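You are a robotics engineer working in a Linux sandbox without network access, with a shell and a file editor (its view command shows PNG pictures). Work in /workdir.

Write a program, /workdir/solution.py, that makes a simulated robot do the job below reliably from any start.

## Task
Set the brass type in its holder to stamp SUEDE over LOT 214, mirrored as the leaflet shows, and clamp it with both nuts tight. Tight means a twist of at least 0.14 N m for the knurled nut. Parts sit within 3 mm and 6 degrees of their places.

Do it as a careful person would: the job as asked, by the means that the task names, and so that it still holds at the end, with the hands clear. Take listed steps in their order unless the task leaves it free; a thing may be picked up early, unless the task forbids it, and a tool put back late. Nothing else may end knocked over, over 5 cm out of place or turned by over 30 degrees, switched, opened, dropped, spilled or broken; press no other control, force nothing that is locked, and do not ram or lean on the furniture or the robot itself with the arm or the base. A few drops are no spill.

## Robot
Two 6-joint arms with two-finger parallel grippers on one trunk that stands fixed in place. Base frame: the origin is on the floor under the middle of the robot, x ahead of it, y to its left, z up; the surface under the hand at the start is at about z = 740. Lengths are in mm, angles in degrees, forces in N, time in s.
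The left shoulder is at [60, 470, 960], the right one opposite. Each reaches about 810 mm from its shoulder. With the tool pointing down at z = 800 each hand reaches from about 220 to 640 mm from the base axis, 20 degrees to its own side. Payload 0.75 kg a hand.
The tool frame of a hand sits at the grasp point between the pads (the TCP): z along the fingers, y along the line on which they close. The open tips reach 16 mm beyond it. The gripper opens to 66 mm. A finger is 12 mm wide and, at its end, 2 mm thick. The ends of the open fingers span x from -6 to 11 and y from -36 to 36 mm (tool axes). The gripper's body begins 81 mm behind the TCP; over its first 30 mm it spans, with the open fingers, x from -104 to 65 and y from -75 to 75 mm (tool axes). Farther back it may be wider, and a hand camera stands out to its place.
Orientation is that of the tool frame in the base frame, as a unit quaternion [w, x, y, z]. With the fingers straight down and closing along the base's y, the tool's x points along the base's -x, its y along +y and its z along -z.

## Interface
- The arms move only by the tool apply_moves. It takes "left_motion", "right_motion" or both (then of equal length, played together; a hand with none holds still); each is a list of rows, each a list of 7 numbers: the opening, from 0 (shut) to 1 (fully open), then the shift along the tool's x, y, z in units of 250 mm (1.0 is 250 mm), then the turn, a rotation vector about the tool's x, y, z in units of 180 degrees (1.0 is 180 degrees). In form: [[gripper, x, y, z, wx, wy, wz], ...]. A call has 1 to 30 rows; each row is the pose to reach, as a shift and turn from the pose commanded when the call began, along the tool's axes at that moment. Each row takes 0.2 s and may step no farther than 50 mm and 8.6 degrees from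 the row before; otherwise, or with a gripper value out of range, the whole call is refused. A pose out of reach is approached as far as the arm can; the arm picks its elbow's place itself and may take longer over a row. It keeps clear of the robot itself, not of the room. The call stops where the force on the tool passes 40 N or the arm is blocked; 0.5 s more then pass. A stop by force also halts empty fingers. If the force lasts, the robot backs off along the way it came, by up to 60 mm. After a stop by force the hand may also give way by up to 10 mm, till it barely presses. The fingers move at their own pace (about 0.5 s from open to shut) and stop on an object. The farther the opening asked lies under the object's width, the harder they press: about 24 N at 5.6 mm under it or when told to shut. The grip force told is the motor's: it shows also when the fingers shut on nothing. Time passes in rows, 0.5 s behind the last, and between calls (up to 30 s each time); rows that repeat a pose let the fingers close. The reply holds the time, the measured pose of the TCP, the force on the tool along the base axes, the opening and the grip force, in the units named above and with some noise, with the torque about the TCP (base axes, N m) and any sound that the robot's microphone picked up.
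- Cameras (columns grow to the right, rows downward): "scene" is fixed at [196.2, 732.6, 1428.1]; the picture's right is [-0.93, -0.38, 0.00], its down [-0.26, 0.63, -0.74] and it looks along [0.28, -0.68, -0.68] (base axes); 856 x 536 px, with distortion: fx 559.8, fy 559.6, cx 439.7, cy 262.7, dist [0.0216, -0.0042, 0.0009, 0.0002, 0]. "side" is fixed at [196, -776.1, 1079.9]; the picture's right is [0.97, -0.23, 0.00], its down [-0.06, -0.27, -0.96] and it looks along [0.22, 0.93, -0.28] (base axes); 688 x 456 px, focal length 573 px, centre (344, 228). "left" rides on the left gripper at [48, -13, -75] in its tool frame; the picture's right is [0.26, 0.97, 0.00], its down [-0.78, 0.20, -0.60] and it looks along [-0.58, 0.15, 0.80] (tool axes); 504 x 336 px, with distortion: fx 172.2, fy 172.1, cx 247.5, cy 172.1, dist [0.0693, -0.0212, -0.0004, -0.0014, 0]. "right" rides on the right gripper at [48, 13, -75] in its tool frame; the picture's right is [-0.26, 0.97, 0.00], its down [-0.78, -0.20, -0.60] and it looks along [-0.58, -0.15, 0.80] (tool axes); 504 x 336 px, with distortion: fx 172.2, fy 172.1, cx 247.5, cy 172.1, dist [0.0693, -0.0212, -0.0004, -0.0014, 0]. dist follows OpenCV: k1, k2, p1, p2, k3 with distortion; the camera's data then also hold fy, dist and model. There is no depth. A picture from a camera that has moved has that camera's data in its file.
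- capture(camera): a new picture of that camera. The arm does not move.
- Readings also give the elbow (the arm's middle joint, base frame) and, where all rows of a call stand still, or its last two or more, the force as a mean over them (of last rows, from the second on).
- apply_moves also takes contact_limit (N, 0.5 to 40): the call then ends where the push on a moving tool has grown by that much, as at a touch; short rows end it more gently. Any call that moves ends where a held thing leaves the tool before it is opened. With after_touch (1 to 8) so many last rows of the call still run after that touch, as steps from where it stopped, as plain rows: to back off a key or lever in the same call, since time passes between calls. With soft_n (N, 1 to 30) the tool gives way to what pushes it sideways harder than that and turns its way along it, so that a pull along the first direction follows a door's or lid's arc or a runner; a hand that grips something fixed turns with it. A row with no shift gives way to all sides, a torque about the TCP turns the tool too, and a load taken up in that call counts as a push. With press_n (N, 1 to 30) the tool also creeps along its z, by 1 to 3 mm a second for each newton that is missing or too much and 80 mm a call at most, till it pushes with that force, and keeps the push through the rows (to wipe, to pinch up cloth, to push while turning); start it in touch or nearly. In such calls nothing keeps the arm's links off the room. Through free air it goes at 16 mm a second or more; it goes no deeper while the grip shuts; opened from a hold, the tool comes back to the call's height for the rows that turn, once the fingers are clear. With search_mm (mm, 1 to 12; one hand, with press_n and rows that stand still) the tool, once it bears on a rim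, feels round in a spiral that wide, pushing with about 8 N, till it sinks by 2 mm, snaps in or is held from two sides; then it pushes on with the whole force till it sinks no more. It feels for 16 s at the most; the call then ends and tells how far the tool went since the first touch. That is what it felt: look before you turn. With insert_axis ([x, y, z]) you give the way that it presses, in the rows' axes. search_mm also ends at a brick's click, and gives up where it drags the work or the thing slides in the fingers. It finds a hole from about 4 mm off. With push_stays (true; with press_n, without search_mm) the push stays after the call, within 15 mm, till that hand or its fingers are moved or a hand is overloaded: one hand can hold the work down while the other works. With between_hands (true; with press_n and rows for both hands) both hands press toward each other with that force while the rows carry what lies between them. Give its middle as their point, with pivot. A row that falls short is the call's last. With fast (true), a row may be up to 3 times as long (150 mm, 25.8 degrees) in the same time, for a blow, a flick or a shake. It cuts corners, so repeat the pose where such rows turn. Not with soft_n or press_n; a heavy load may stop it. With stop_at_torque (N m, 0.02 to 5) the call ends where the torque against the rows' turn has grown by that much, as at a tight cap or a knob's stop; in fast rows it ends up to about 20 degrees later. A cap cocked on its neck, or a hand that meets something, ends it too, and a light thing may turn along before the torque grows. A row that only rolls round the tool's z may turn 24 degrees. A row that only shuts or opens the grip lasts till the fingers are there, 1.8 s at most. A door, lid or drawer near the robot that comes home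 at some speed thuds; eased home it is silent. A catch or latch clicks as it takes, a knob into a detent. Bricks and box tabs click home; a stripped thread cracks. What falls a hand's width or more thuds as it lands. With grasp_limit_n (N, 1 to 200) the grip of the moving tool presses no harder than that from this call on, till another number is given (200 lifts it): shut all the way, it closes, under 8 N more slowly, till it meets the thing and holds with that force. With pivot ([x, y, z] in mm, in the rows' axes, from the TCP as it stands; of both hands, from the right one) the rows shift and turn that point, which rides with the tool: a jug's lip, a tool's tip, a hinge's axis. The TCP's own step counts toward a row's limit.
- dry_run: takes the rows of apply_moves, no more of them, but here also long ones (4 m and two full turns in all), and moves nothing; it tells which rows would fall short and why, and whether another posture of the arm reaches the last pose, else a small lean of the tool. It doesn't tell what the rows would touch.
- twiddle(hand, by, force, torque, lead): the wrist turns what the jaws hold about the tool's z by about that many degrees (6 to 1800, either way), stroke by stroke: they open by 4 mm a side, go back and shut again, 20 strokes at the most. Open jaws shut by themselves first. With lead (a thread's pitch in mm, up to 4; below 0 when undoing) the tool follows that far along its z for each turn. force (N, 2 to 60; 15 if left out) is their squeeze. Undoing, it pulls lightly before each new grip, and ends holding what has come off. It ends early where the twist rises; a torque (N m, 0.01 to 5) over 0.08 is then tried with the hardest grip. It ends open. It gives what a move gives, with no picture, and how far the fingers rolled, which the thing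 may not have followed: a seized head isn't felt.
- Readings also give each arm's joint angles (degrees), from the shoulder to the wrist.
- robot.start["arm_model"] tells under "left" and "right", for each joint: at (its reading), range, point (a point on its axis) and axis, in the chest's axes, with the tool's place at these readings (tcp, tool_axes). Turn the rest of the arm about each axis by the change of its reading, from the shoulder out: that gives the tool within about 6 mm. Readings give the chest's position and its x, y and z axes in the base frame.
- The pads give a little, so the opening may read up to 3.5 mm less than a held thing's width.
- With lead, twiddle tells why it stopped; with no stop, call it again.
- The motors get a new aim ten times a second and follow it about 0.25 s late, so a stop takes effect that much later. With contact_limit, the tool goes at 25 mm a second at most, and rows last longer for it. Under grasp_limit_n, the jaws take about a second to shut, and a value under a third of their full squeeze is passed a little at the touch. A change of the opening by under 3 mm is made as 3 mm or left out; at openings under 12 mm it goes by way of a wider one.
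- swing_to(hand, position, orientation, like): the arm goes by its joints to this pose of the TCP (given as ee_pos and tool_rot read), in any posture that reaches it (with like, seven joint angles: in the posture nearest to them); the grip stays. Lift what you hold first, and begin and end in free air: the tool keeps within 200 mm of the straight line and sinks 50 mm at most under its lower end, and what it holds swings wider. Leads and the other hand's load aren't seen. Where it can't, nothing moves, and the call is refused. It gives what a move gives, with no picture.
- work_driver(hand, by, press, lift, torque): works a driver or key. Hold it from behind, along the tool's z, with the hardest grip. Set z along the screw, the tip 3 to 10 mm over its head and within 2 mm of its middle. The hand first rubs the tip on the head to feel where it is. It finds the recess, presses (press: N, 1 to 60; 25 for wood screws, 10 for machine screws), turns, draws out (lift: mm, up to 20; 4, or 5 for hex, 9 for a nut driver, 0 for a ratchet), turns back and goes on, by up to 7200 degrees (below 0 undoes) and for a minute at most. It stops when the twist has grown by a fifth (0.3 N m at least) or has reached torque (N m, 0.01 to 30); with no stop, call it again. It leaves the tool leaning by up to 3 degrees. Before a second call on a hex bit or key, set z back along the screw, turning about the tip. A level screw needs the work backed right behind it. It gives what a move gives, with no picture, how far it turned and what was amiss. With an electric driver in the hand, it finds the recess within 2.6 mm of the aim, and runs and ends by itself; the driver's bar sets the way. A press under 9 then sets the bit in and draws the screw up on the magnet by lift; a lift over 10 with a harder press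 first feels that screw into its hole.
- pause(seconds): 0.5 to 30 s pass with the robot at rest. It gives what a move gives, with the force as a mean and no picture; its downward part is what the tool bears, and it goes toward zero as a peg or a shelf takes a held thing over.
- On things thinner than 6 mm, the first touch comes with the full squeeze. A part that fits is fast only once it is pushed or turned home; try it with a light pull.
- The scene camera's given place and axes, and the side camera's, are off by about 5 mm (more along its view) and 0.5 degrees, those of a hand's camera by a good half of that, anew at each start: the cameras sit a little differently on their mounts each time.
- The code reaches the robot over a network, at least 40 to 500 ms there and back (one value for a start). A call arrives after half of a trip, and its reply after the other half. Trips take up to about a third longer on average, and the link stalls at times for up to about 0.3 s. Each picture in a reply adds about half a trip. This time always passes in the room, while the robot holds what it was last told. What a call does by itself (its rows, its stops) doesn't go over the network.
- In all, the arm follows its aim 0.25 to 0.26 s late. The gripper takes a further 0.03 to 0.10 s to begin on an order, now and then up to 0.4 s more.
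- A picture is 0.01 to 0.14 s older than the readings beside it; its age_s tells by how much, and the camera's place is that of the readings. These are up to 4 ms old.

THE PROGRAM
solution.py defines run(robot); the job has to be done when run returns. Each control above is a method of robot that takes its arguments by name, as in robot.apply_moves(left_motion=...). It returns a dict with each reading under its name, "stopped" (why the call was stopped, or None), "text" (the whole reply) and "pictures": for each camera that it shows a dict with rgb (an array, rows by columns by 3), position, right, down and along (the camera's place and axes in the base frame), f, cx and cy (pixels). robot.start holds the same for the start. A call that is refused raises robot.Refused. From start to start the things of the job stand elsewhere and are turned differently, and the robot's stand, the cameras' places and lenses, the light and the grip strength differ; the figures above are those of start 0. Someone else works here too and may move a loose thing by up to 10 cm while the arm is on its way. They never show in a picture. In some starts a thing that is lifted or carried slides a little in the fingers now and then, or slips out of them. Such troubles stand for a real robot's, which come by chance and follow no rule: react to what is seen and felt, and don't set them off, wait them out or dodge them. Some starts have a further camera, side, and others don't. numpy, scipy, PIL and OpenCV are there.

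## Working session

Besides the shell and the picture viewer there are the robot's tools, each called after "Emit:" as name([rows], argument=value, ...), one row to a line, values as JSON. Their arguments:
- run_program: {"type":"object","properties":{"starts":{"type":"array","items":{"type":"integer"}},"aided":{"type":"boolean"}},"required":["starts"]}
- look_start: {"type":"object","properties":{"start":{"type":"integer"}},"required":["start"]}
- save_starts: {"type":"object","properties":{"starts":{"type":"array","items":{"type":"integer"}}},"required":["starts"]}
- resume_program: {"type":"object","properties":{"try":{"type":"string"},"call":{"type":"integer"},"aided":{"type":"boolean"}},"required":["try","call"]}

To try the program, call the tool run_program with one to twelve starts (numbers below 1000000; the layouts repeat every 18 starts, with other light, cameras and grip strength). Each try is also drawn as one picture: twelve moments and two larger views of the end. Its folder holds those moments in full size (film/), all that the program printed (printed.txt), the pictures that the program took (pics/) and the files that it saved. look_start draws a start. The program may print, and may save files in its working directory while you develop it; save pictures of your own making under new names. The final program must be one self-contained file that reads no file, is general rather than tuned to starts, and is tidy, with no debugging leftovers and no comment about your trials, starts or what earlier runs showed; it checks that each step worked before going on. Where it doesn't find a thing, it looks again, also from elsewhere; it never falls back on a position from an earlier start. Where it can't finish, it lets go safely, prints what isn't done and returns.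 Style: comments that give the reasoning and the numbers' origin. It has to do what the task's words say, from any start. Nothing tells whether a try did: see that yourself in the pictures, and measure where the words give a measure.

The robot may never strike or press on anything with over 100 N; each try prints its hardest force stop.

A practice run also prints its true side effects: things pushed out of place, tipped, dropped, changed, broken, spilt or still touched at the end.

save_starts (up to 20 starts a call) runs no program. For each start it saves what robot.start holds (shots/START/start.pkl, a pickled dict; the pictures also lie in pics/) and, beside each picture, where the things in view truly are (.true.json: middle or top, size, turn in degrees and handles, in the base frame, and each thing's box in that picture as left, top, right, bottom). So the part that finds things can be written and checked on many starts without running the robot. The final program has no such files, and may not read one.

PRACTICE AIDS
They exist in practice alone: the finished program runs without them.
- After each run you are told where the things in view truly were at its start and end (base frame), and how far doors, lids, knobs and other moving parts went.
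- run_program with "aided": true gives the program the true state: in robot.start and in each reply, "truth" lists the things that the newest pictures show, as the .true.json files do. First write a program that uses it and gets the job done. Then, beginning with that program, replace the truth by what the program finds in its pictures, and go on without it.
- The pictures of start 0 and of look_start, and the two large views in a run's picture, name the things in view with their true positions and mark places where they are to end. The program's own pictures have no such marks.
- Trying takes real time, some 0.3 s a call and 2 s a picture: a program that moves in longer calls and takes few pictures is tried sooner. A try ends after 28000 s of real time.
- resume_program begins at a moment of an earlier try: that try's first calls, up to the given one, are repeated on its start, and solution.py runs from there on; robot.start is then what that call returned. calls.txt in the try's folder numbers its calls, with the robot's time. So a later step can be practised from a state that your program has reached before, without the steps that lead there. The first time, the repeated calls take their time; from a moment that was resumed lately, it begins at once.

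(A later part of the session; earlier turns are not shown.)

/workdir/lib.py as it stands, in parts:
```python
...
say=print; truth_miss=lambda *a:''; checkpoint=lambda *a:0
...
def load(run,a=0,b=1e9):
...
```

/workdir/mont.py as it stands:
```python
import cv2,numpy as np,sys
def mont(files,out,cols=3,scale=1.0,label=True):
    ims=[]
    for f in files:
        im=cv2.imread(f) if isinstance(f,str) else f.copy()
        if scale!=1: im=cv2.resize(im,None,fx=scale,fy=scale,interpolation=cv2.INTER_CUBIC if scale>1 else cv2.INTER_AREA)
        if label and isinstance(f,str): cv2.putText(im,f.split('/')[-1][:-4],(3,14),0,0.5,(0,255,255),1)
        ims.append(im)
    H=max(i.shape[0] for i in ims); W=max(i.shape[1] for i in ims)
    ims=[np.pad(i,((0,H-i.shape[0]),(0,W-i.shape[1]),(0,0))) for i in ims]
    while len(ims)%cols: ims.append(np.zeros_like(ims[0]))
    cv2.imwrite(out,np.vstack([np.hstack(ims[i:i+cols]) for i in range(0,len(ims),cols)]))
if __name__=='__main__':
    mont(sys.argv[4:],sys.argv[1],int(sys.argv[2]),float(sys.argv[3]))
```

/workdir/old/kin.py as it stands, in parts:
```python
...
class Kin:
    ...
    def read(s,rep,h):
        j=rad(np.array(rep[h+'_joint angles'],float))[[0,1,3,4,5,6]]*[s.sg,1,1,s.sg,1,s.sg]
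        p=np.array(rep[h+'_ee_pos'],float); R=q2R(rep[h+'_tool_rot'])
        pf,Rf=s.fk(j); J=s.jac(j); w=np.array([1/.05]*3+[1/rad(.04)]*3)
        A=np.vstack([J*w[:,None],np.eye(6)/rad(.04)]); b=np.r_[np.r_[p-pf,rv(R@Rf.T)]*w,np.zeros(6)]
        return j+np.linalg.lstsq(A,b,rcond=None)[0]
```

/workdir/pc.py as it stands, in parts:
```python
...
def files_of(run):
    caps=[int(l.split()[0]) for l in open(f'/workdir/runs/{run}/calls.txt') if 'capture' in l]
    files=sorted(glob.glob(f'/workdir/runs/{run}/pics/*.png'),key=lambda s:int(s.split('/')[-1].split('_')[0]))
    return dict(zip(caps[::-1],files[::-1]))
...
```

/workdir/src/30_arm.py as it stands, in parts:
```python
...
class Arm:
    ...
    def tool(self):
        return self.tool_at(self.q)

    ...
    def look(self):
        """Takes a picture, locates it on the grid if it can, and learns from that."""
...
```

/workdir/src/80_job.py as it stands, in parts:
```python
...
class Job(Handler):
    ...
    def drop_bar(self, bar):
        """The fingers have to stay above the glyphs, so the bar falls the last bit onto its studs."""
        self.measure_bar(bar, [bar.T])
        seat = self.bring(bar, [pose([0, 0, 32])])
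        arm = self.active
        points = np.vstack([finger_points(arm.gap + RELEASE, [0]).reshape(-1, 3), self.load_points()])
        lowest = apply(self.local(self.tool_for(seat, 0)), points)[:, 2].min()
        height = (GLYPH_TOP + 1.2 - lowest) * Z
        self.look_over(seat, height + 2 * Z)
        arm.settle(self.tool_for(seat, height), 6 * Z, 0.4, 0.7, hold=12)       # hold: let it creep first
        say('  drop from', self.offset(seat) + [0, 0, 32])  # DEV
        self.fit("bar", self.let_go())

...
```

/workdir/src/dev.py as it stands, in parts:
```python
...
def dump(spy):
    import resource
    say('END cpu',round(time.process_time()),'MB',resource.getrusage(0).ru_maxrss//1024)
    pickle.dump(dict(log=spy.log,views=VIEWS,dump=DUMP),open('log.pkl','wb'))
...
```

```bash
cd /workdir && cat src/65_plan.py && grep -n "def find_bar" -A48 src/55_layout.py
```

```text
# ---------------------------------------------------------------- planning how to move a thing

LEANS = np.arange(0, 360, 7.5)      # the directions of approach about a line of closing
APPROACH, RELEASE = 12.0, 7.0       # how much wider than a thing the fingers come and go
EXTRA_MOVE = 3.0                    # the cost of a move; a lean of 30 degrees costs 1
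# Places of the fingertips against the middle of a pinch: to the side of it, and past it.
FINGERTIPS = np.array(list(itertools.product(PAD_X / 2 * np.arange(-3, 4), (0,), (4.5, 3.2, 2, 0.5, -1))))
LOOSE_HOLD = (FINGERTIPS[:, 0] / 8) ** 2 + ((4.5 - FINGERTIPS[:, 2]) / 6) ** 2


def bar_pinches(along, most_roll):
    """Across the bar. Up to the 13 degrees of its section's diagonal, it stays as the pads meet it."""
    lines = [about(X, roll) @ Y * s for roll in range(-most_roll, most_roll + 1, 5) for s in (1, -1)]
    return [(line, along * X, abs(line) @ [0, BAR_WIDTH, BAR_HEIGHT], 20 * abs(line[2])) for line in lines]


def pinches(thing):
    """Where the pads may take a thing: line of closing, middle (in its own axes), width, cost."""
    if thing.name == "nut":
        return [(about(Z, a) @ Y, 0 * Z, NUT, 0) for a in range(0, 360, 20)]
    if thing.name == "bar":
        return bar_pinches(0, 10)
    (foot, body), top = thing.shape.parts, 10 if thing.name == "spacer" else FACE
    middle, width = Z * (body.z0 + body.z1) / 2, 2 * body.outline[1, 0] + 0.4
    holds = [(Y, middle, BODY, 0), (X, middle, width, 0)]
    if tilt(thing.T) > 60:          # a pad on the face is a last resort
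        holds.append((Z, Z * (foot.z0 + top) / 2, top - foot.z0, 9))
    return [(s * line, *rest) for line, *rest in holds for s in (1, -1)]


def rough_pinches(thing):
    """Askew or off the middle: good enough to bring a thing nearer, but not to fit it."""
    if thing.name == "bar":
        return [hold for along in (0, 35, -35) for hold in bar_pinches(along, 30)]
    up, corners, holds = thing.T[2, :3], thing.shape.parts[-1].corners, []
    spins = (0,) if thing.name == "nut" else (-28, -14, 0, 14, 28)
    for (line, middle, width, cost), spin, roll in itertools.product(pinches(thing), spins, (-24, -12, 0, 12, 24)):
        skew = about(up, spin) @ about(unit(np.cross(up, line)), roll) @ line
        holds.append((skew, middle, width + np.ptp(corners @ skew) - np.ptp(corners @ line),
                      cost + (spin / 20) ** 2 + (roll / 12) ** 2))
    return holds


def from_above(line):
    """The tool's axes for closing along a line, with the fingers as steep as they can be."""
    side = X if abs(line[2]) == 1 else unit(np.cross(Z, line))
    return np.array([side, line, np.cross(side, line)]).T


class Move(NamedTuple):
    """An arm takes a thing at the tool pose `grasp` and brings it to `target`."""

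    arm: Arm
    grasp: np.ndarray       # in the thing's axes, like the pinch's line and middle
    line: np.ndarray
    middle: np.ndarray
    width: float
    target: np.ndarray
    rest: np.ndarray        # where the thing comes to rest from there
    final: bool
    rough: bool = False


class Planner:
    """The cheapest chain of moves that takes a thing to one of its goals.

    Far places can be reached only with a leaning hand, and a piece that lies on its side must
    be stood up, so a thing may have to be put down on a free spot and taken anew. The states
    are its present pose, the goals and a set of such resting poses; a grip joins two states if
    it is within reach at both. Clearances are checked only along the best chain.
    """

    def __init__(self, bench, thing, holds, goals, rests=(), lean_cost=1.0):
        self.bench, self.thing = bench, thing
        self.states = np.array([thing.T, *goals, *rests])
        self.final = np.isin(np.arange(len(self.states)), 1 + np.arange(len(goals)))
        self.grips = [(arm, pose(middle, from_above(line) @ about(Y, lean)), width, cost)
                      for arm in bench.arms for line, middle, width, cost in holds for lean in LEANS]
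        self.frames = np.array([grip[1] for grip in self.grips])
        self.checked = {}

        level = self.costs()
        self.take = level + [cost + 0.2 * (arm is not bench.active) for arm, _, _, cost in self.grips]
        self.put, self.tip = level.copy(), np.zeros(level.shape)
        # Put down tipped about the line of closing, it falls onto its base, if that leaves
        # 8 degrees to toppling. The tool then stands as for a neighbouring lean.
        size = np.ptp(thing.shape.corners, axis=0)
        limit = deg(np.arctan2(np.where(abs(self.frames[:, 1, 1]) > 0.5, size[0], size[1]), size[2])) - 8
        for steps in () if thing.name == "bar" else range(-6, 7):
            cost = np.roll(level.reshape(-1, len(LEANS)), -steps, 1).reshape(level.shape) + abs(steps) / 2
            better = (cost < self.put) & (abs(steps) * LEANS[1] <= limit) & ~self.final[:, None]
            self.tip[better], self.put[better] = steps * LEANS[1], cost[better]
        self.put[0] = np.inf
        self.put[self.final] *= lean_cost
        if not goals:                   # it is only to be stood up, anywhere
            self.final[1:] = self.states[1:, 2, 2] > 0.99

    def costs(self):
        """For each state and grip: the tool's lean, the nearness of limits and of the table's
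        edge, and a stretched elbow, with which the arm scatters most."""
        T = self.states[:, None] @ (self.frames @ pose([-PAD_X, 0, 3 - TIP]))
        cost = np.full(T.shape[:2], np.inf)
        for arm in self.bench.arms:
            steep = (T[..., 2, 2] < -np.cos(rad(53))) & [grip[0] is arm for grip in self.grips]
            low = T[steep]
            slack = arm.slack(np.array([low, pose(45 * Z) @ low, low @ pose(-45 * Z)])).min(0)
            palm = (low[:, 2, :3] @ PALM_CORNERS.T).min(1) + low[:, 2, 3] - MAT_Z
            lean = deg(np.arccos(-low[:, 2, 2].clip(-1, 1)))
            stretch = ramp(deg(arm.joints_for(low)[:, 2]), 65, 29)
            cost[steep] = np.where((slack > 0) & (palm > 7), (lean / 30) ** 2 + ramp(slack, 10, 0)
                                   + 2 * ramp(palm, 25, 7) + 2 * stretch ** 2, np.inf)
        return cost + ramp(self.states[:, :1, 3] - self.bench.layout.low[0], EDGE_ZONE, 0) ** 2

    def to_go(self):
        """The cost from each state to a goal, and from holding each grip; by value iteration."""
        to_go = np.where(self.final, 0, np.inf)
        for _ in range(5):
            holding = (self.put + to_go[:, None]).min(0)
            to_go = np.where(self.final, 0, (self.take + holding).min(1) + EXTRA_MOVE)
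        return to_go, holding

    def best_chain(self):
        """(from, grip, to) for each move; empty if there is none."""
        to_go, holding = self.to_go()
        chain, state = [], 0
        while np.isfinite(to_go[0]) and not self.final[state]:
            grip = np.argmin(self.take[state] + holding)
            chain.append((state, grip, np.argmin(self.put[:, grip] + to_go)))
            state = chain[-1][2]
        return chain

    def target(self, state, grip):
        T, corners = self.states[state], self.thing.shape.corners
        R = about((T @ self.frames[grip])[:3, 1], self.tip[state, grip]) @ T[:3, :3]
        lift = (corners @ T[2, :3]).min() - (corners @ R[2]).min()
        if self.thing.name == "bar":    # held askew, it has one finger under it
            lift += BAR_WIDTH * abs(self.frames[grip][2, 1])
        return pose(T[:3, 3] + lift * Z, R)

    def grasps(self, grip):
        """The tool's poses in the thing's axes for each of the fingertips' places."""
        frame = self.frames[grip]
        grasps = frame @ [pose(place - [PAD_X, 0, TIP]) for place in FINGERTIPS]
        if self.thing.name == "bar":
            # No finger fits between bar and type, so the tips go no deeper than its underside.
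            # Held off its middle it droops, so what touches it is centred.
            pads = apply(grasps[0], finger_points(self.grips[grip][2], range(12))[:, :, ::2].reshape(2, -1, 3))
            deeper = frame[:3, 2] * (pads[..., 2].min(1).max() + BAR_HEIGHT / 2 - 0.3) / -frame[2, 2]
            touching = (pads + deeper)[abs(pads[..., 2] + deeper[2]) < BAR_HEIGHT / 2]
            grasps = pose(deeper + X * (frame[0, 3] - touching[:, 0].mean())) @ grasps
        return grasps

    def crowding(self, taking, state, grip):
        """What each place of the fingertips costs at one end of a move; the best is charged once."""
        if (taking, state, grip) not in self.checked:
            width, grasps = self.grips[grip][2], self.grasps(grip)
            poses = (self.states[state] if taking else self.target(state, grip)) @ grasps
            wide = width + (APPROACH if taking else RELEASE)
            if self.thing.name == "bar":
                usable = (FINGERTIPS[:, 0] == 0) & (FINGERTIPS[:, 2] > 3)
            elif self.thing.name == "nut":          # on the wrist's axis
                usable = (FINGERTIPS[:, 0] == PAD_X) & (FINGERTIPS[:, 2] > 0)
            else:                                   # off the piece's own foot
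                fingers = finger_points(width + 3, range(0, 24, 2)).reshape(-1, 3)
                usable = np.array([self.thing.shape.distance(apply(T, fingers)).min() > 1.4 for T in grasps])
            room = np.where(usable, 20.0, 0)
            # The open hand comes and goes along its fingers, the loaded one straight up and down.
            for height, (way, gap) in itertools.product((0, 7, 18, 35), ((-poses[0, :3, 2], wide), (Z, width - 1))):
                if (room > 0.6).any():
                    raised = pose(way * height) @ poses[room > 0.6]
                    room[room > 0.6] = np.minimum(room[room > 0.6], self.bench.room(raised, gap, [self.thing]))
            cost = np.where(room > 0.6, 2 * ramp(room, 3, 0) ** 2, np.inf) + LOOSE_HOLD
            (self.take if taking else self.put)[state, grip] += max(cost.min() - 0.3, 0)
            self.checked[taking, state, grip] = cost
        return self.checked[taking, state, grip]

    def first_move(self):
        """None if there is no way."""
        while len(self.checked) < 1500:
            chain, known = self.best_chain(), len(self.checked)
            if not chain:
                break
            costs = [self.crowding(True, start, grip) + self.crowding(False, end, grip)
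                     for start, grip, end in chain]
            blocked = [link for link, cost in zip(chain, costs) if np.isinf(cost.min())]
            if len(self.checked) == known and blocked:      # each end is free, but not for one hold
                self.put[blocked[0][2], blocked[0][1]] = np.inf
            elif len(self.checked) == known:
                _, grip, end = chain[0]
                arm, frame, width, _ = self.grips[grip]
                return Move(arm, self.grasps(grip)[costs[0].argmin()], frame[:3, 1], frame[:3, 3], width,
                            self.target(end, grip), self.states[end], self.final[end])
        return None
92:    def find_bar(self, views):
93-        """On its rest, or wherever else it fits clearly better."""
94-        plan, free = self.plan_of(OWN, 2.0)
95-        blue = plan.painted(views, "blue", BAR_ON_REST, self.leaflet)
96-        T, share = plan.best_place([(blue, 2, -95, 95, -10, 10), (blue, -1, -105, 105, -20, 20)],
97-                                   range(0, 180, 3), free, BAR_ON_REST)
98-        guesses = [(T, FLAT, 1)] * int(share > 0.4)
99-        for z in (MAT_Z + 5, HOLDER_TOP + 10):
100-            blue = np.maximum(blue, plan.painted(views, "blue", z, self.leaflet))
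101-        if (free & (blue > 0.4)).any():
102-            guesses += [(T, LOOSE, 0.85) for T in fallen_bars(views, plan.xy[free & (blue > 0.4)])]
103-        found = []
104-        for T, freedom, credit in guesses:
105-            T, match = refine(views, SHAPES["bar"], T, freedom, (9, 6, 5, 4, 3, 2, 2))
106-            found.append(Thing("bar", T, score=match * credit))
107-        return max(found, key=lambda bar: bar.score, default=None)
```

```bash
cd /workdir && cat src/25_hand.py && cat src/45_fit.py && grep -n "def looks_like" -B1 -A22 src/50_find.py && grep -n "def resting_ups" -A32 src/50_find.py
```

```text
# ---------------------------------------------------------------- the hand's shape

TIP = 16.0          # the fingertips lie this far beyond the TCP
PAD_X = 3.3         # and the middle of their 11.5 mm width this far along the tool's x


def finger_points(gap, heights, across=4):
    """Points on both fingers (side, height over the tip, ...), as measured by touch and camera.

    A finger is a wedge that grows wider and thicker from its tip; its inner face leans outward.
    """
    d = np.asarray(heights, float)[:, None, None]
    x = PAD_X - 0.04 * d + np.linspace(-1, 1, across)[:, None] * (5.75 + 0.29 * d)
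    y = gap / 2 + np.concatenate([0.075 * d, np.minimum(2 + 0.42 * d, 31)], -1)
    points = np.stack(np.broadcast_arrays(x, y, TIP - d), -1).reshape(len(d), -1, 3)
    return np.array([points, points * [1, -1, 1]])


def finger_solids(tool, gap):
    slices = apply(tool, finger_points(gap, np.r_[-0.7, 4:82:4], 6))
    return [np.vstack(pair) for finger in slices for pair in zip(finger, finger[1:])]


def box_points(x0, x1, y0, y1, z0, z1, spacing=14):
    """Points on a box's lower face and up its corners."""
    x, y, z = (np.linspace(a, b, int((b - a) / spacing) + 2) for a, b in ((x0, x1), (y0, y1), (z0, z1)))
    return np.array([p for p in itertools.product(x, y, z)
                     if p[2] == z1 or (p[0] in (x0, x1) and p[1] in (y0, y1))])


# Rail, motor, camera and wrist, as the other hand's camera shows them.
PALM = np.vstack([box_points(-40, 28, -80, 80, -112, -67), box_points(-106, -38, -28, 28, -135, -81),
                  box_points(26, 65, -28, 28, -95, -60), box_points(-40, 40, -40, 40, -230, -112, 40)])
PALM_CORNERS = PALM[ConvexHull(PALM).vertices]


def hand_points(gap):
    """Points on the hand, and how much more room than the fingertips each should be given."""
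    fingers = finger_points(gap, [0, 2, 4, 6, 8, 10, 12, 15, 18, 22, 27, 33, 40, 48, 58, 70]).reshape(-1, 3)
    points = np.vstack([fingers, PALM])
    return points, np.clip((-10 - points[:, 2]) / 10, 0, 6)


# ---------------------------------------------------------------- fitting shapes to pictures

def edge_offsets(view, shape, T, reach):
    """For each visible mark: how far the strongest nearby edge lies from it (px), how clear
    that edge is (0 to 1), the mark's place, and its pixel shift per mm of movement."""
    marks = shape.marks[~shape.hides(shape.marks[:, :3], apply(inv(T), view.eye))]
    points = apply(T, marks[:, :3])
    uv = view.pixels(points)
    keep = view.sees(uv)
    points, uv, marks = points[keep], uv[keep], marks[keep]
    if len(points) < 4:
        return np.zeros(0), np.zeros(0), np.zeros((0, 3)), np.zeros((0, 3))
    shifts = (view.pixels(points[:, None] + 0.1 * np.eye(3)) - uv[:, None]) / 0.1
    along = unit(np.einsum("ni,nij->nj", marks[:, 3:] @ T[:3, :3].T, shifts))
    normal = along[:, ::-1] * [1, -1]
    steps = np.arange(-reach - 1.5, reach + 1.6, 0.5)
    line = uv[:, None] + steps[:, None] * normal[:, None]
    colour = sum(sample(view.tone, line + k * along[:, None]) for k in (-1, 0, 1)) / 3
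    contrast = norm(colour[:, 4:] - colour[:, :-4], axis=-1) * view.sees(line[:, 2:-2])
    steps, middle = steps[3:-3], contrast[:, 1:-1]
    peaks = middle * (middle >= contrast[:, :-2]) * (middle >= contrast[:, 2:])
    best = np.argmax(peaks * np.exp(-(steps / reach) ** 2), axis=1)
    rows = np.arange(len(best))
    before, top, after = (contrast[rows, best + k] for k in range(3))
    offset = steps[best] + 0.25 * (before - after) / np.minimum(before - 2 * top + after, -1e-6)
    clarity = peaks[rows, best] ** 2 / (peaks[rows, best] ** 2 + 2.0 ** 2)
    return offset.clip(-reach, reach), clarity, points, np.einsum("nij,nj->ni", shifts, normal)


# How far a pose may be off: mm along three axes, then degrees about them.
FLAT, LOOSE = (4, 4, 0.1, 0.1, 0.1, 12), (4, 4, 3, 12, 12, 12)


def refine(views, shape, T, freedom, reaches=(6, 5, 4, 3, 2, 2), axes=None):
    """Moves a shape onto the edges in the views; returns its pose and how well they match.

    `freedom` counts in the shape's own axes unless others are given.
    """
    start, R = T, T[:3, :3] if axes is None else axes
    spread = np.maximum(np.r_[freedom[:3], rad(freedom[3:])], 1e-5)
    for reach in reaches:
        offset, clarity, points, gain = map(np.concatenate, zip(
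            *(edge_offsets(view, shape, T, reach) for view in views)))
        if len(offset) < 10:
            return start, 0.0
        J = np.c_[gain @ R, np.cross(points - T[:3, 3], gain) @ R]
        moved = np.r_[(T - start)[:3, 3] @ R, turn_of(T[:3, :3] @ start[:3, :3].T) @ R]
        step = np.zeros(6)
        for _ in range(3):
            w = clarity / (1 + ((offset - J @ step) / (0.4 * reach)) ** 2) ** 2
            step = np.linalg.solve((J.T * w) @ J + np.diag(spread ** -2),
                                   J.T @ (w * offset) - moved / spread ** 2)
        T = pose(T[:3, 3] + R @ step[:3], turn(R @ step[3:]) @ T[:3, :3])
    return T, np.mean(clarity * np.exp(-(offset - J @ step) ** 2 / 1.5))
153-
154:def looks_like(views, thing):
155-    share = colours(views, thing)
156-    return {"type": share["gold"] > 0.15 and share["brass"] > 0.4,
157-            "nut": share["steel"] > 0.5 and share["gold"] < 0.15,
158-            "spacer": share["grey"] > 0.2 and share["gold"] < 0.15,
159-            "bar": max(share["blue"], share["mat"]) > 0.6}[thing.kind]
160-
161-
162-def outline_scores(views, shape, material, poses):
163-    """How well each pose's outline, shifted by up to 10 mm, covers the material; and the shifts."""
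164-    centre, size, cell, scores = poses[0][:3, 3], 48, 1.25, 0
165-    corners = [np.array([apply(T, part.corners) for T in poses]) for part in shape.parts]
166-    bar = 0.3 if material == "grey" else 0.5        # the spacer's sides mirror the mat
167-    for view in views:
168-        uv, eye = view.pixels(square(size + 16, cell) + centre), view.eye - centre
169-        shares = (sample(view.classes[material], uv) / 255 - bar) * view.sees(uv)
170-        cuts, offsets = windows(shares * unit(eye)[2], size)
171-        drawn = np.zeros((len(poses), size, size), np.uint8)
172-        for part in corners:
173-            sight = part - view.eye
174-            flat = (eye[:2] - sight[..., :2] * eye[2] / sight[..., 2:]) / cell + (size - 1) / 2
175-            for canvas, points in zip(drawn, np.int32(flat * 16)):
176-                cv2.fillConvexPoly(canvas, cv2.convexHull(points), 1, shift=4)
121:def resting_ups(shape):
122-    """The directions, in its own axes, that point up when a shape lies on a flat top."""
123-    if len(shape.parts) == 1:
124-        return [Z, X]
125-    foot, body = shape.parts
126-    return [Z, X, unit(np.array([0, body.z1 - foot.z1, -(FOOT - BODY) / 2])), -Z]
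127-
128-
129-def resting(shape, up, xy, ground, degrees=0):
130-    """The pose with that direction up and the lowest point on the ground."""
131-    axis = np.cross(up, Z) if abs(up[2]) < 0.999 else X
132-    R = about(Z, degrees) @ turn(unit(axis) * np.arccos(np.clip(up[2], -1, 1)))
133-    return pose([*xy, ground - (shape.corners @ up).min()], R)
134-
135-
136-def leaning_ups(shape):
137-    """Further directions, about 22 degrees apart; a half turn about z changes no outline."""
138-    if len(shape.parts) == 1:
139-        return [about(Y, a) @ Z for a in (22, 45, 68)]
140-    return [about(Z, b) @ about(Y, a) @ Z for a, count in ((22, 3), (45, 6), (68, 8), (90, 8), (112, 8), (135, 4))
141-            for b in np.arange(count) * 180 / count]
142-
143-
144-def colours(views, thing):
145-    """The share of each material on a thing, over the views that show it."""
146-    points = np.vstack([solid.mean(0) + k * (solid - solid.mean(0)) for solid in thing.solids for k in (0.4, 0.7)])
147-    pixels = [view.pixels(points) for view in views]
148-    pixels = [(view, uv[view.sees(uv)]) for view, uv in zip(views, pixels)]
149-    count = 255 * max(sum(len(uv) for _, uv in pixels), 1)
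150-    return {material: sum(sample(view.classes[material], uv).sum() for view, uv in pixels if len(uv)) / count
151-            for material in views[0].classes}
152-
153-
```

```bash
cd /workdir && grep -n "def fallen_bars" -B2 -A42 src/50_find.py; sed -n 50,150p src/80_job.py; cat src/dev.py; cat exp30.py; cat mkres.py
```

```text
205-
206-
207:def fallen_bars(views, places):
208-    """Poses for a bar that lies or leans anyhow near those places: blue on it, none round it.
209-
210-    Of many random guesses the best are kept and varied, by less each time.
211-    """
212-    face = np.array([(x, y, BAR_HEIGHT / 2) for x in np.linspace(-90, 90, 13) for y in (-6, 6)])
213-    ring = outline_marks(rectangle(-101, 101, -17, 17), 0, 16)[:, :3]
214-    weights = np.r_[np.ones(len(face)), np.full(len(ring), -0.7)]
215-    random, count, found = np.random.default_rng(0), 6000, []
216-    for _ in range(3):
217-        guesses = np.c_[random.choice(places, count),       # then height, heading and slope
218-                        random.uniform([MAT_Z, 0, -25], [MAT_Z + 45, 180, 25], (count, 3))]
219-        for spread in 8 * 0.8 ** np.arange(12):
220-            guesses[:, 2] = np.maximum(guesses[:, 2], MAT_Z + 2 + 95 * abs(np.sin(rad(guesses[:, 4]))))
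221-            R = Rotation.from_euler("ZY", guesses[:, 3:], True).as_matrix()
222-            points, score = np.vstack([face, ring]) @ R.transpose(0, 2, 1) + guesses[:, None, :3], 0
223-            for view in views:
224-                uv = view.pixels(points)
225-                score = score + (sample(view.classes["blue"], uv) * view.sees(uv)) @ weights
226-            best = np.argsort(-score)[:40]
227-            T = pose(guesses[best[0], :3], R[best[0]])
228-            guesses = np.repeat(guesses[best], 20, 0) + random.normal(0, spread, (800, 5)) * [1, 1, 1, 0.5, 0.5]
229-        found.append(T)
230-    return found
    # ---- a load over its seat, which is a pose in the holder's axes

    def tool_for(self, seat, shift):
        return self.holder.T @ shifted(seat, shift) @ inv(self.held.T)

    def offset(self, seat):
        return (self.local(self.active.tool @ self.held.T) - seat)[:3, 3]

    def bring(self, thing, goals, aside=0, lean_cost=1.0):
        """Carries a thing to above one of the goals, or to that far aside; returns that goal."""
        if thing.name in SYMMETRIC:
            goals = [goal @ pose(R=about(Z, half)) for goal in goals for half in (0, 180)]
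        goal = self.local(self.fetch(thing, [self.holder.T @ goal for goal in goals], lean_cost).target)
        arm = self.active
        self.travel(arm, self.hover(arm, self.tool_for(goal, aside), arm.gap))
        self.check_both()
        return goal

    def check_both(self):
        view = self.active.look()
        if not self.check_load(view):
            raise Trouble(f"the {self.held.name} does not sit well in the fingers")
        self.check_holder([view])

    def look_over(self, seat, shift):
        """A last look at load and holder from nearly the final posture, where the arm's errors
        are the same."""
        arm = self.active
        goal = self.tool_for(seat, shift)
        arm.approach(goal, Z * max((arm.tool - goal)[2, 3] - 4, 7), learning=0.5)
        self.check_both()

    # ---- the type

    @staticmethod
    def seat_of(y, index):
        """The rows are 1.4 mm shorter than their pockets; each piece is pushed to the right."""
        *before, name = LINES[y][:index + 1]
        x = POCKET_END - sum(WIDTH[other] for other in before) - WIDTH[name] / 2
        return pose([x, y, -POCKET_DEPTH - SHAPES[name].corners[:, 2].min()])

    def clear_holder(self, y, index):
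        """Takes off what has fallen onto the holder, and what stands in the row after a gap."""
        for thing in filter(None, (self.at_place((y, later)) for later in range(index, len(LINES[y])))):
            self.fitted.remove(thing)
            self.loose.append(thing)
        while strays := [thing for thing in self.loose
                         if thing.name != "bar" and self.holder.beside(thing.at[:2]) < 0]:
            self.put_down(self.fetch(min(strays, key=lambda thing: self.local(thing.T)[0, 3]), []))

    def set_piece(self, y, index):
        """A piece comes down 6 mm clear of its neighbour and is then slid up to it. The last one
        has no such room: it closes up the row while over the rim, and slides down the neighbour."""
        self.clear_holder(y, index)
        name, seat, outward = LINES[y][index], self.seat_of(y, index), np.sign(y) * Y
        last = index == len(LINES[y]) - 1
        short = index and (self.local(self.at_place((y, index - 1)).T) - self.seat_of(y, index - 1))[0, 3]
        clear = (min(short, 0) - 6) * X
        goal = self.bring(self.find(name), [shifted(seat, 4.5 * Z if last else clear + X)], clear if last else -X)
        seat, arm = pose(seat[:3, 3], goal[:3, :3]), self.active
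        along = self.holder.T[:3, 0] * last
        down = along / 3 - Z

        for tries, across in enumerate(2 * (0.1, 0.7, -0.5, 0.1, 1.3, -1.1)):
            if tries % 3 == 0:
                self.look_over(seat, clear + (POCKET_DEPTH + 4) * Z)
            shift = across * outward + ((0.7 + 0.3 * tries) * X if last else clear)
            over = self.tool_for(seat, shift + (POCKET_DEPTH + 2) * Z)
            arm.settle(over, -6 * down, 0.6 if last else 0.8, 1.2, against=along)
            start = self.offset(seat)  # DEV
            arm.nudge(shifted(over, 8 * down))
            say('  over', start, 'down', self.offset(seat), 'trim', arm.trim)  # DEV
            if self.offset(seat)[2] < POCKET_DEPTH - 2.5:
                break
        else:
            raise Trouble(f"the {name} does not go into its pocket")
        # Onto the floor, up to its neighbour, and out to the wall to leave the bar the most room.
        for depth in (1.5, 3.5):
            arm.nudge(self.tool_for(seat, 1.5 * X + 2 * outward - depth * Z))
            say('  slid', self.offset(seat))  # DEV
            if self.offset(seat)[2] < 1.5:
                break
        if self.offset(seat)[2] > POCKET_DEPTH - 2.5:
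            raise Trouble(f"the {name} does not stay in its pocket")
        short = min(self.offset(seat)[0], 0)
        self.fit((y, index), self.let_go()).T = self.holder.T @ shifted(seat, short * X)
        for earlier in range(index):
            thing = self.at_place((y, earlier))
            thing.T = pose(apply(self.holder.T, self.seat_of(y, earlier)[:3, 3]), thing.T[:3, :3])
        self.check_pieces([arm.look()], [(y, index)])

    def check_pieces(self, views, places):
        """Raises Lost for a piece that also further pictures do not show well seated."""
        self.check_holder(views)
        for place in places:
            thing, shown = self.at_place(place), views
            while not self.well_seated(shown, thing, self.seat_of(*place)):
                if len(shown) > len(views) + 2:
                    raise Lost(thing)
                shown = self.look_round(thing.at, 110, 1, shown)


# ---- development only
import pickle, time, traceback, builtins
np.set_printoptions(precision=2,suppress=True,linewidth=170)
class Spy:
    def __init__(s,r): s.r=r; s.start=r.start; s.Refused=r.Refused; s.log=[('start',{},r.start)]; s.truth=r.start.get('truth'); s.now=0
    def __getattr__(s,name):
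        def call(**kw):
            rep=getattr(s.r,name)(**kw); slim=dict(rep,pictures={c:{k:v for k,v in p.items() if k!='rgb'} for c,p in rep.get('pictures',{}).items()})
            s.log.append((name,kw,slim)); s.now=rep.get('time_s',s.now); return rep
        return call
VIEWS=[]; DUMP={}; SPY=[]
def say(*a):
    with open('say.txt','a') as f: builtins.print(f'[{len(SPY[0].log)-1} {SPY[0].now:.0f}s]',*a,file=f)
_look=Arm.look
def look(self,*a,**k):
    v=_look(self,*a,**k); v.meta=dict(call=len(self.robot.log)-1,T=v.T,arm=self.name,gains=self.gains,gap=self.gap,cam=self.camera,q=v.q,located=v.located); VIEWS.append(v.meta); return v
Arm.look=look
_place=Arm.place
def place(self,v):
    _place(self,v)
    if hasattr(v,'meta'): v.meta.update(T=v.T,cam=self.camera)
Arm.place=place
FOLLOW=DUMP['follow']=[]
_follow=Arm.follow
def follow(self,path,opening=None,ease=True,learning=.35,**o):
    q0,free=self.q,learning>0; _follow(self,path,opening,ease,learning,**o)
    FOLLOW.append(dict(call=len(self.robot.log)-1,arm=self.name,q0=q0,path=path,q=self.q,bias=self.bias.copy(),ease=ease,free=free,cmd=self.command,shoulder=self.shoulder))
Arm.follow=follow
def state_of(b):
    th=lambda t:t and dict(name=t.name,T=t.T,score=t.score,parts=[(p.outline,p.z0,p.z1) for p in t.shape.parts])
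    L=b.layout
    return dict(fits=[a.fit.copy() for a in b.arms],sight=[list(a.sightings) for a in b.arms],bias=[a.bias.copy() for a in b.arms],
        layout=L and dict(low=L.low,high=L.high,middle=L.middle,front=L.front,fixtures=[th(t) for t in L.fixtures]),
        holder=th(b.holder),rest=th(b.rest),loose=[th(t) for t in b.loose],fitted=[th(t) for t in b.fitted])
def checkpoint(b,key,**more):
    th=lambda t:t and dict(name=t.name,T=t.T,score=t.score,parts=[(p.outline,p.z0,p.z1) for p in t.shape.parts])
    s=state_of(b); s.update(call=len(b.robot.log)-1,held=th(b.held),active=b.active and b.active.name,more=more,origin=b.origin,placed={k:b.fitted.index(t) for k,t in b.placed.items() if t in b.fitted},
        arms=[{k:copy.deepcopy(v) for k,v in a.__dict__.items() if k not in('robot','reply')} for a in b.arms],
        plain={k:copy.deepcopy(v) for k,v in b.__dict__.items() if k not in('placed','astray','robot','arms','layout','holder','rest','loose','fitted','active','held','random') and isinstance(v,(int,float,dict,set,list,tuple))})
    DUMP.setdefault(key,s)
def thing_of(t):
    if t is None: return None
    if t['name'] in SHAPES: return Thing(t['name'],t['T'],score=t['score'])
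    parts=[Prism(*p) for p in t['parts']]
    return Thing(t['name'],t['T'],Shape(parts,[p.edges(1.8) if t['name']=='type' else p.edges(200) for p in parts]),t['score'])
def restore(spy,s):
    b=Job.__new__(Job); b.travel_z=TRAVEL_Z; b.robot=spy; b.arms=[]; b.random=np.random.default_rng(0); b.__dict__.update(s.get('plain',{}))
    for a in s['arms']:
        arm=Arm.__new__(Arm); arm.__dict__.update(a); arm.robot=spy; b.arms.append(arm)
        if arm.name+'_ee_pos' in spy.start: arm.take(spy.start)
    L=b.layout=Layout.__new__(Layout); L.__dict__.update(s['layout']); L.fixtures=[thing_of(t) for t in L.fixtures]
    L.leaflet=L.fixtures[0]; L.boards=[t for t in L.fixtures if t.name=='board']
    b.holder,b.rest,b.held=(thing_of(s[k]) for k in ('holder','rest','held'))
    b.loose=[thing_of(t) for t in s['loose']]; b.fitted=[thing_of(t) for t in s['fitted']]
    b.astray=[]; b.placed={k:b.fitted[i] for k,i in s.get('placed',{}).items()}; b.origin=s.get('origin')
    b.active={a.name:a for a in b.arms}.get(s['active']); return b
def dump(spy):
    import resource
    say('END cpu',round(time.process_time()),'MB',resource.getrusage(0).ru_maxrss//1024)
    pickle.dump(dict(log=spy.log,views=VIEWS,dump=DUMP),open('log.pkl','wb'))
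def truth_miss(b,name,T):
    """estimate minus the nearest true thing, in the frame tied to the holder"""
    rep=b.robot.log[-1][2]
    if not rep.get('truth'): return ''
    th=rep['truth']; th=th['things'] if isinstance(th,dict) else th
    h=[t for t in th if 'holder' in t['name']]
    if h and 'off' not in DUMP and b.holder: DUMP['off']=(apply(b.holder.T,[0,-3.1,0])-h[0]['centre'])*[1,1,0]
    if 'off' not in DUMP or not th: return ''
    t=min(th,key=lambda t:norm(T[:3,3]-DUMP['off']-t['centre']))
    return f"true{T[:3,3]-DUMP['off']-t['centre']} yaw {wrap(yaw(T)-t['yaw'],180):.0f} tilt {tilt(T):.0f}/{t['tilt']}"
real_run=run
def main(spy): real_run(spy)
def run(robot):
    spy=Spy(robot); SPY.append(spy)
    try: main(spy)
    except Exception as e:
        say(traceback.format_exc()); builtins.print('EXC',repr(e)[:100])
    finally: dump(spy)
def main(spy):
    b=restore(spy,STATE)
    for a in b.arms:
        if a is b.active: a.resync()
    steps=[("setting the type", b.set_type),("laying on the bar", lambda: b.insist(b.set_bar)),
           ("tightening the first nut", lambda: b.set_nut(STUD_X)),("tightening the second nut", lambda: b.set_nut(-STUD_X))]
    for name,f in steps[FIRST:LAST]:
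        say('STEP',name); checkpoint(b,name); f()
    b.insist(b.stand_back)
# mkres.py RUN key -> res.py with the embedded checkpoint
exec(open('/workdir/lib.py').read()); import base64,zlib
d,V=load(sys.argv[1],0,0); s=d['dump'][sys.argv[2]]
if isinstance(s,tuple):
    call,st,name,cmd,H=s; b=bench_of(dict(d,dump=dict(state=st)))
    for a in b.arms:
        a.take(d['log'][call][2]); a.forget_command()
        if a.name==name:
            v=[v for v in V if v.call<=call][-1]; a.command=cmd; a.opening=0; a.drift=(v.T@inv(a.camera)-a.tool_at(v.q))[:3,3]
    for a,bi in zip(b.arms,st['bias']): a.bias=bi
    s=dict(st,call=call,held=dict(name='nut',T=H,score=1),active=name,more={},arms=[{k:v for k,v in a.__dict__.items() if k not in('robot','reply')} for a in b.arms])
open('res.py','w').write(f"import base64,zlib\nSTATE=pickle.loads(zlib.decompress(base64.b64decode({base64.b64encode(zlib.compress(pickle.dumps(s)))!r})))\n"); print('call',s['call'])
```

```bash
cd /workdir && cat > m95.py <<'E'
# offline calibration of a run without log, from its pictures
exec(open('/workdir/lib.py').read()); from pc import files_of
run,upto=sys.argv[1],int(sys.argv[2]); F=files_of(run)
S=pickle.load(open('/workdir/shots/0/start.pkl','rb'))
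def pic(f):
    p=json.load(open(f[:-3]+'json')); p['rgb']=cv2.imread(f)[...,::-1]; return p
for cam in('left','right'): S['pictures'][cam]=pic(glob.glob(f'runs/{run}/pics/00[0-3]_{cam}.png')[0])
class R:
    start=S
    def capture(s,camera): return dict(pictures={camera:pic(s.f)})
r=R(); A={n:Arm(r,n) for n in('left','right')}; V={}
for c in sorted(F):
    if c>upto: break
    r.f=F[c]; a=A['left' if 'left' in r.f else 'right']; a.gap=30 if c>60 else 66
    v=a.look()
    if c>380: V[c]=v; v.tool=a.tool; v.arm=None
for a in A.values(): print(a.name,deg(a.fit[:10]),a.fit[10:],len(a.sightings)); a.robot=None
pickle.dump(dict(V={c:v.__dict__ for c,v in V.items()},A={n:a.__dict__ for n,a in A.items()}),open('cal148.pkl','wb'))
for c in(399,402,404): print(c,V[c].tool.round(3))
E
time python3 m95.py 062_start148 470
cat > solution.py <<'E'
def run(robot):
    robot.apply_moves(left_motion=[[1,0,0,0,0,0,0]]*4)
    r=robot.capture(camera='left')
    for t in r.get('truth',[]):
        if t['name'] in('clamp bar',): print(t)
E
```

```text
left [-0.67  0.06 -0.11  2.01  0.58  3.35 -0.    0.12 -0.01  0.04] [ -1.63  -0.     5.22 -16.25 -21.41  -0.22] 40
right [ 0.1   0.19 -0.54 -0.6   0.01 -1.02 -0.06  0.24  0.05 -0.02] [  0.18   2.19  -2.7  -21.66 -19.47  -0.29] 26
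399 [[  0.02  -0.98   0.2  512.44]
 [ -1.    -0.02   0.01 150.91]
 [ -0.    -0.2   -0.98 770.27]
 [  0.     0.     0.     1.  ]]
402 [[ -0.    -0.99   0.17 388.47]
 [ -1.     0.     0.01 147.31]
 [ -0.01  -0.17  -0.99 811.22]
 [  0.     0.     0.     1.  ]]
404 [[ -0.01  -0.98   0.17 389.02]
 [ -1.     0.01   0.02 148.66]
 [ -0.02  -0.17  -0.98 801.41]
 [  0.     0.     0.     1.  ]]
real	0m11.047s
user	0m20.707s
sys	0m0.392s
```

Emit:
resume_program(try="runs/062_start148", call=406, aided=true)

```text
start 148: the program ran to its end; ended at 910 s after 2 calls; force stops 0; side effects: none; picture: runs/065_start148/film.png
truly, at the start (base frame, mm): type holder middle [407.0, 170.0, 759.0], turned -90.0 degrees; brass type middle [602.0, -190.0, 753.0], turned -39.0 degrees; brass type middle [336.0, 226.0, 753.0], turned -170.0 degrees; brass type middle [527.0, 4.0, 753.0], turned -16.0 degrees; brass type middle [557.0, 503.0, 753.0], turned 151.0 degrees; brass type middle [290.0, 101.0, 753.0], turned 56.0 degrees; brass type middle [326.0, 156.0, 753.0], turned 22.0 degrees; brass type middle [291.0, 314.0, 753.0], turned 85.0 degrees; brass type middle [598.0, -115.0, 753.0], turned -171.0 degrees; spacer block middle [418.0, 302.0, 760.0], turned 172.0 degrees; brass type middle [436.0, 530.0, 753.0], turned -72.0 degrees; brass type middle [478.0, 253.0, 753.0], turned 52.0 degrees; brass type middle [301.0, -110.0, 753.0], turned 136.0 degrees; clamp bar middle [533.0, 173.0, 758.0], turned -89.0 degrees; knurled nut middle [307.0, 440.0, 744.0], turned -79.0 degrees; knurled nut middle [545.0, -48.0, 744.0], turned -25.0 degrees
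truly, at the end (base frame, mm): type holder middle [407.0, 170.0, 759.0], turned -90.0 degrees; brass type middle [430.0, 128.0, 769.0], turned -90.0 degrees; brass type middle [430.0, 149.0, 769.0], turned -90.0 degrees; brass type middle [430.0, 169.0, 769.0], turned -90.0 degrees; brass type middle [430.0, 190.0, 769.0], turned -90.0 degrees; brass type middle [430.0, 211.0, 769.0], turned -90.0 degrees; brass type middle [391.0, 126.0, 769.0], turned -90.0 degrees; brass type middle [390.0, 142.0, 769.0], turned 90.0 degrees; brass type middle [391.0, 159.0, 769.0], turned -90.0 degrees; spacer block middle [390.0, 172.0, 766.0], turned -90.0 degrees; brass type middle [391.0, 184.0, 769.0], turned -90.0 degrees; brass type middle [391.0, 198.0, 769.0], turned 90.0 degrees; brass type middle [391.0, 212.0, 769.0], turned -90.0 degrees; clamp bar middle [415.0, 170.0, 775.0], turned -90.0 degrees; knurled nut middle [307.0, 440.0, 744.0], turned -79.0 degrees; knurled nut middle [545.0, -48.0, 744.0], turned -25.0 degrees
{'name': 'clamp bar', 'centre': [415.0, 170.0, 775.0], 'size': [190.0, 21.0, 5.0], 'yaw': -90.0, 'tilt': 83, 'foot_top_z': [764.0, 786.0]}
```

```bash
cd /workdir && cat > m96.py <<'E'
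exec(open('/workdir/lib.py').read()); import re
for f in sorted(glob.glob('runs/0[4-6][0-9]*/say.txt')):
    L=open(f).read().split('\n')
    if not any('drop from' in l for l in L): continue
    d=pickle.load(open(f[:-7]+'log.pkl','rb'))
    for i,l in enumerate(L):
        if 'drop from' in l:
            c=int(l[1:].split()[0]); m=[m for m in d['views'] if m['call']<c][-1]; T=m['T']@inv(m['cam']); H=m.get('load',(0,np.eye(4)))[1]
            B=T@H
            nxt=[x for x in L[i+1:i+40] if '  bar [' in x or 'guided' in x or 'TROUBLE' in x or 'STEP' in x]
            nxt=nxt[:[k for k,x in enumerate(nxt+['STEP']) if 'STEP' in x][0]]
            print(f[5:-8],m['arm'],'line',round(deg(np.arcsin(T[2,1]))),'lean',round(deg(np.arcsin(T[2,0]))),'barroll',round(deg(np.arcsin(B[2,1]))),re.sub(r'\s+',' ',l.split('from')[1]),'|',re.sub(r'\s+',' ',nxt[0].split('bar')[-1])[:52] if nxt else '', 'more:',len(nxt)-1)
E
python3 m96.py
```

```text
042_start1 left line -6 lean 6 barroll 0  [ 0.24 -0.33 22.08] |  [ 82.58 -1.09 2.07 -81.41 0.39 3.25] 0.54 true[-0.5 more: 0
042_start5 left line -9 lean 27 barroll 0  [ 0.4 0.13 23.68] |  [ 81.89 -0.56 3.12 -82.1 -1.26 3.86] 0.46 true[-0.3 more: 0
043_start17 left line -1 lean 7 barroll 0  [ 0.01 0.17 21.15] |  [ 82.35 -1.22 5.06 -81.63 -0.46 2.44] 0.49 true[0.7 more: 2
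045_start10 left line 8 lean -15 barroll 0  [ 0.08 -0.52 24.02] |  [ 81.46 0.25 3.07 -82.53 0.11 2.48] 0.4 true[-0.31  more: 0
045_start6 left line 0 lean 18 barroll 0  [ 0.31 -0.02 21. ] |  [ 83.44 -2.33 15.48 -80.53 -0.44 17.97] 0.31 true[- more: 22
045_start8 left line 1 lean 0 barroll 0  [ 0.13 -0.31 21.02] |  [ 81.58 0.18 3.02 -82.42 0.27 3.26] 0.53 true[-0.68 more: 0
050_start12 left line -1 lean 21 barroll 0  [ 0.09 0.11 21.27] |  [ 82.11 0.6 2.89 -81.89 0.36 2.66] 0.58 true[ 0.88  more: 0
050_start13 left line -5 lean 13 barroll 0  [ 0.29 0.23 19.55] |  [ 81.58 -0.5 3.4 -82.42 0.22 2.61] 0.45 true[ 0.08  more: 0
050_start9 left line 4 lean -15 barroll 0  [ 0.01 -0.23 21.16] |  [ 82.23 0.92 2.51 -81.76 0.42 3.48] 0.48 true[-0.37 more: 0
051_start11 left line -4 lean 14 barroll 0  [ 0.33 -0.18 19.58] |  [ 81.49 0.18 3.2 -82.51 0.3 2.02] 0.5 true[ 0.7 0.6 more: 0
051_start14 right line 6 lean 21 barroll 0  [ 0.16 -0.21 19.19] |  [ 81.41 -0.24 5.09 -82.56 0.24 1.94] 0.57 true[ 0.2 more: 6
051_start15 left line -1 lean 22 barroll 0  [ 0.02 -0.34 20.81] |  [ 81.63 0.34 2.42 -82.37 -0.21 3.75] 0.53 true[ 0.3 more: 0
051_start16 right line 6 lean 13 barroll 0  [-0.36 0.2 19.91] |  [ 84.65 -0.35 16.62 -79.35 0.04 16.93] 0.65 true[-0 more: 2
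051_start35 left line 0 lean 6 barroll 0  [-0.32 -0.09 21.36] |  [ 82.5 0.37 2.63 -81.49 -0.43 4.12] 0.57 true[ 0.27 more: 0
052_start3 left line -2 lean 23 barroll 0  [-0.2 0.16 21.18] |  [ 80.63 -4.2 20.95 -82.39 -0.47 3.52] 0.58 true[-2. more: 15
052_start37 left line -6 lean 7 barroll 0  [-0.21 0.06 20.41] |  [ 82.29 -0.27 2.27 -81.71 0.37 3.31] 0.46 true[-0.3 more: 0
052_start38 left line -6 lean 7 barroll 0  [ 0.21 0.5 21.95] |  [ 81.37 -0.17 2.3 -82.63 -0.01 2.86] 0.49 true[-0.0 more: 0
052_start41 left line -10 lean 29 barroll 0  [-0.03 0.28 18.69] |  [ 82.2 -0.6 3.65 -81.8 -0.1 3.32] 0.59 true[ 0.2 0. more: 0
052_start6 left line -1 lean 6 barroll 0  [ 0.38 0.12 21.62] |  [ 82.03 0.01 2.93 -81.96 1.06 4.07] 0.63 true[-0.2  more: 0
054_start23 left line -10 lean 28 barroll 0  [-0.3 -0.16 20.3 ] |  [ 82.03 0.13 3.15 -81.97 0.24 2.94] 0.61 true[ 0.63 more: 0
054_start36 left line -6 lean 7 barroll 0  [-0.07 0.13 20.13] |  [ 81.95 0.13 2.78 -82.04 -0.42 2.73] 0.5 true[-0.5  more: 0
054_start39 left line 0 lean 21 barroll 0  [ 0.12 0.05 21.49] |  [ 82.12 -0.33 3.6 -81.88 0.35 3.42] 0.57 true[-0.52 more: 0
054_start42 left line -2 lean 9 barroll 0  [-0.26 0.19 21.04] |  [ 81.46 -0.1 2.82 -82.54 -0.31 3.41] 0.4 true[ 0.13 more: 0
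054_start53 left line -5 lean 21 barroll 0  [-0.24 0.35 19.63] |  [ 82.45 0.28 3.19 -81.54 -0.78 2.66] 0.49 true[ 0.6 more: 0
055_start55 left line 4 lean -15 barroll 0  [ 0.16 0.19 22.24] |  [ 82.1 0.19 3.2 -81.9 0.23 2.57] 0.53 true[-0.3 0.1 more: 0
055_start56 left line -6 lean 6 barroll 0  [ 0.14 -0.28 21.93] |  [ 81.75 0.67 3.2 -82.24 0.05 3.01] 0.52 true[ 0.44  more: 0
055_start62 left line -9 lean 7 barroll 0  [ 0.42 0.38 21.84] |  [ 82.47 -0.73 2.64 -81.53 -0.58 2.84] 0.58 true[-0. more: 0
055_start64 left line -9 lean 15 barroll 0  [-0.35 0.19 19.85] |  [ 82.13 -1.11 2.58 -81.87 -0.51 2.72] 0.46 true[-0. more: 0
055_start67 left line -6 lean 7 barroll 0  [-0.19 0.24 20.04] |  [ 81.95 -0.18 3.2 -82.05 0.01 3.11] 0.5 true[-0.01  more: 0
058_start58 left line -10 lean -1 barroll 0  [-0.35 -0.13 22.88] |  [ 81.36 -0.68 2.97 -82.64 -0.9 2.42] 0.58 true[-0.4 more: 0
058_start61 left line -6 lean -1 barroll 0  [-0.16 -0.32 21.42] |  [ 81.4 -0.01 2.74 -82.6 -0.74 2.98] 0.48 true[ 0.3  more: 0
058_start63 left line 10 lean -15 barroll 0  [ 0.1 0.01 22.95] |  [ 82.53 -0.58 4.31 -81.46 -0.45 3.27] 0.51 true[-0. more: 0
058_start65 left line -6 lean 14 barroll 0  [ 0.07 0.07 20.87] |  [ 81.77 -0.64 2.37 -82.23 0.15 2.91] 0.59 true[ 0.5 more: 0
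058_start66 left line -1 lean 22 barroll 0  [ 0.02 -0.3 21.19] |  [ 81.54 -0.18 3.17 -82.46 -0.49 3.19] 0.55 true[ 0. more: 0
058_start82 left line -9 lean 6 barroll 1  [-0.28 0.23 20.64] |  [ 81.69 0.33 3.56 -82.3 0.5 2.09] 0.53 true[-0.41 - more: 0
059_start57 left line 1 lean 36 barroll 0  [-0.45 0.11 17.51] |  [ 81.93 -0.43 2.47 -82.06 -0.2 4.19] 0.49 true[ 0.1 more: 0
059_start60 left line 0 lean 6 barroll 0  [ 0.25 0.05 21.74] |  [ 82.23 -0.34 2.48 -81.77 0.11 2.66] 0.52 true[ 0.4 more: 0
059_start68 right line 6 lean 20 barroll 0  [-0.37 -0.14 19.93] |  [ 81.73 0.39 2.77 -82.27 0.48 2.99] 0.53 true[ 0.64 more: 0
059_start69 left line 0 lean 21 barroll 0  [-0.1 0. 21.42] |  [ 82.28 -0.58 3.14 -81.72 -0.44 2.98] 0.61 true[-0. more: 0
059_start70 right line 6 lean 15 barroll 0  [ 0.3 -0.16 19.96] |  [ 81.26 0.13 2.22 -82.74 -0.67 2.84] 0.47 true[-0.7 more: 0
059_start71 left line -5 lean 21 barroll 0  [ 0.06 0.39 19.73] |  [ 82.23 0.36 2.79 -81.77 0.33 2.62] 0.51 true[ 1. 0 more: 0
061_start126 left line 1 lean -15 barroll 0  [ 0.05 -0.48 21.81] |  [ 82.69 -0.46 2.61 -81.31 -0.45 2.6 ] 0.44 true[ 0. more: 0
061_start127 left line -9 lean 7 barroll 0  [-0.01 0.03 21.51] |  [ 81.99 -0.84 16.08 -81.86 -2.85 22.62] 0.31 true[- more: 15
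061_start127 left line 0 lean 7 barroll 0  [ 0.25 0.08 22.11] |  [ 82.26 -0.08 19.86 -81.73 1.06 20.29] 0.58 true[-0 more: 13
061_start127 left line 0 lean 0 barroll 0  [-0.19 0.25 22.01] |  [ 81.87 -0.6 2.5 -82.13 -0.58 2.58] 0.62 true[-0.31 more: 0
061_start140 right line 5 lean 21 barroll 0  [-0.39 -0.25 21.2 ] |  [ 81.79 -0.19 2.95 -82.21 0.29 2.22] 0.5 true[ 0.2  more: 0
```

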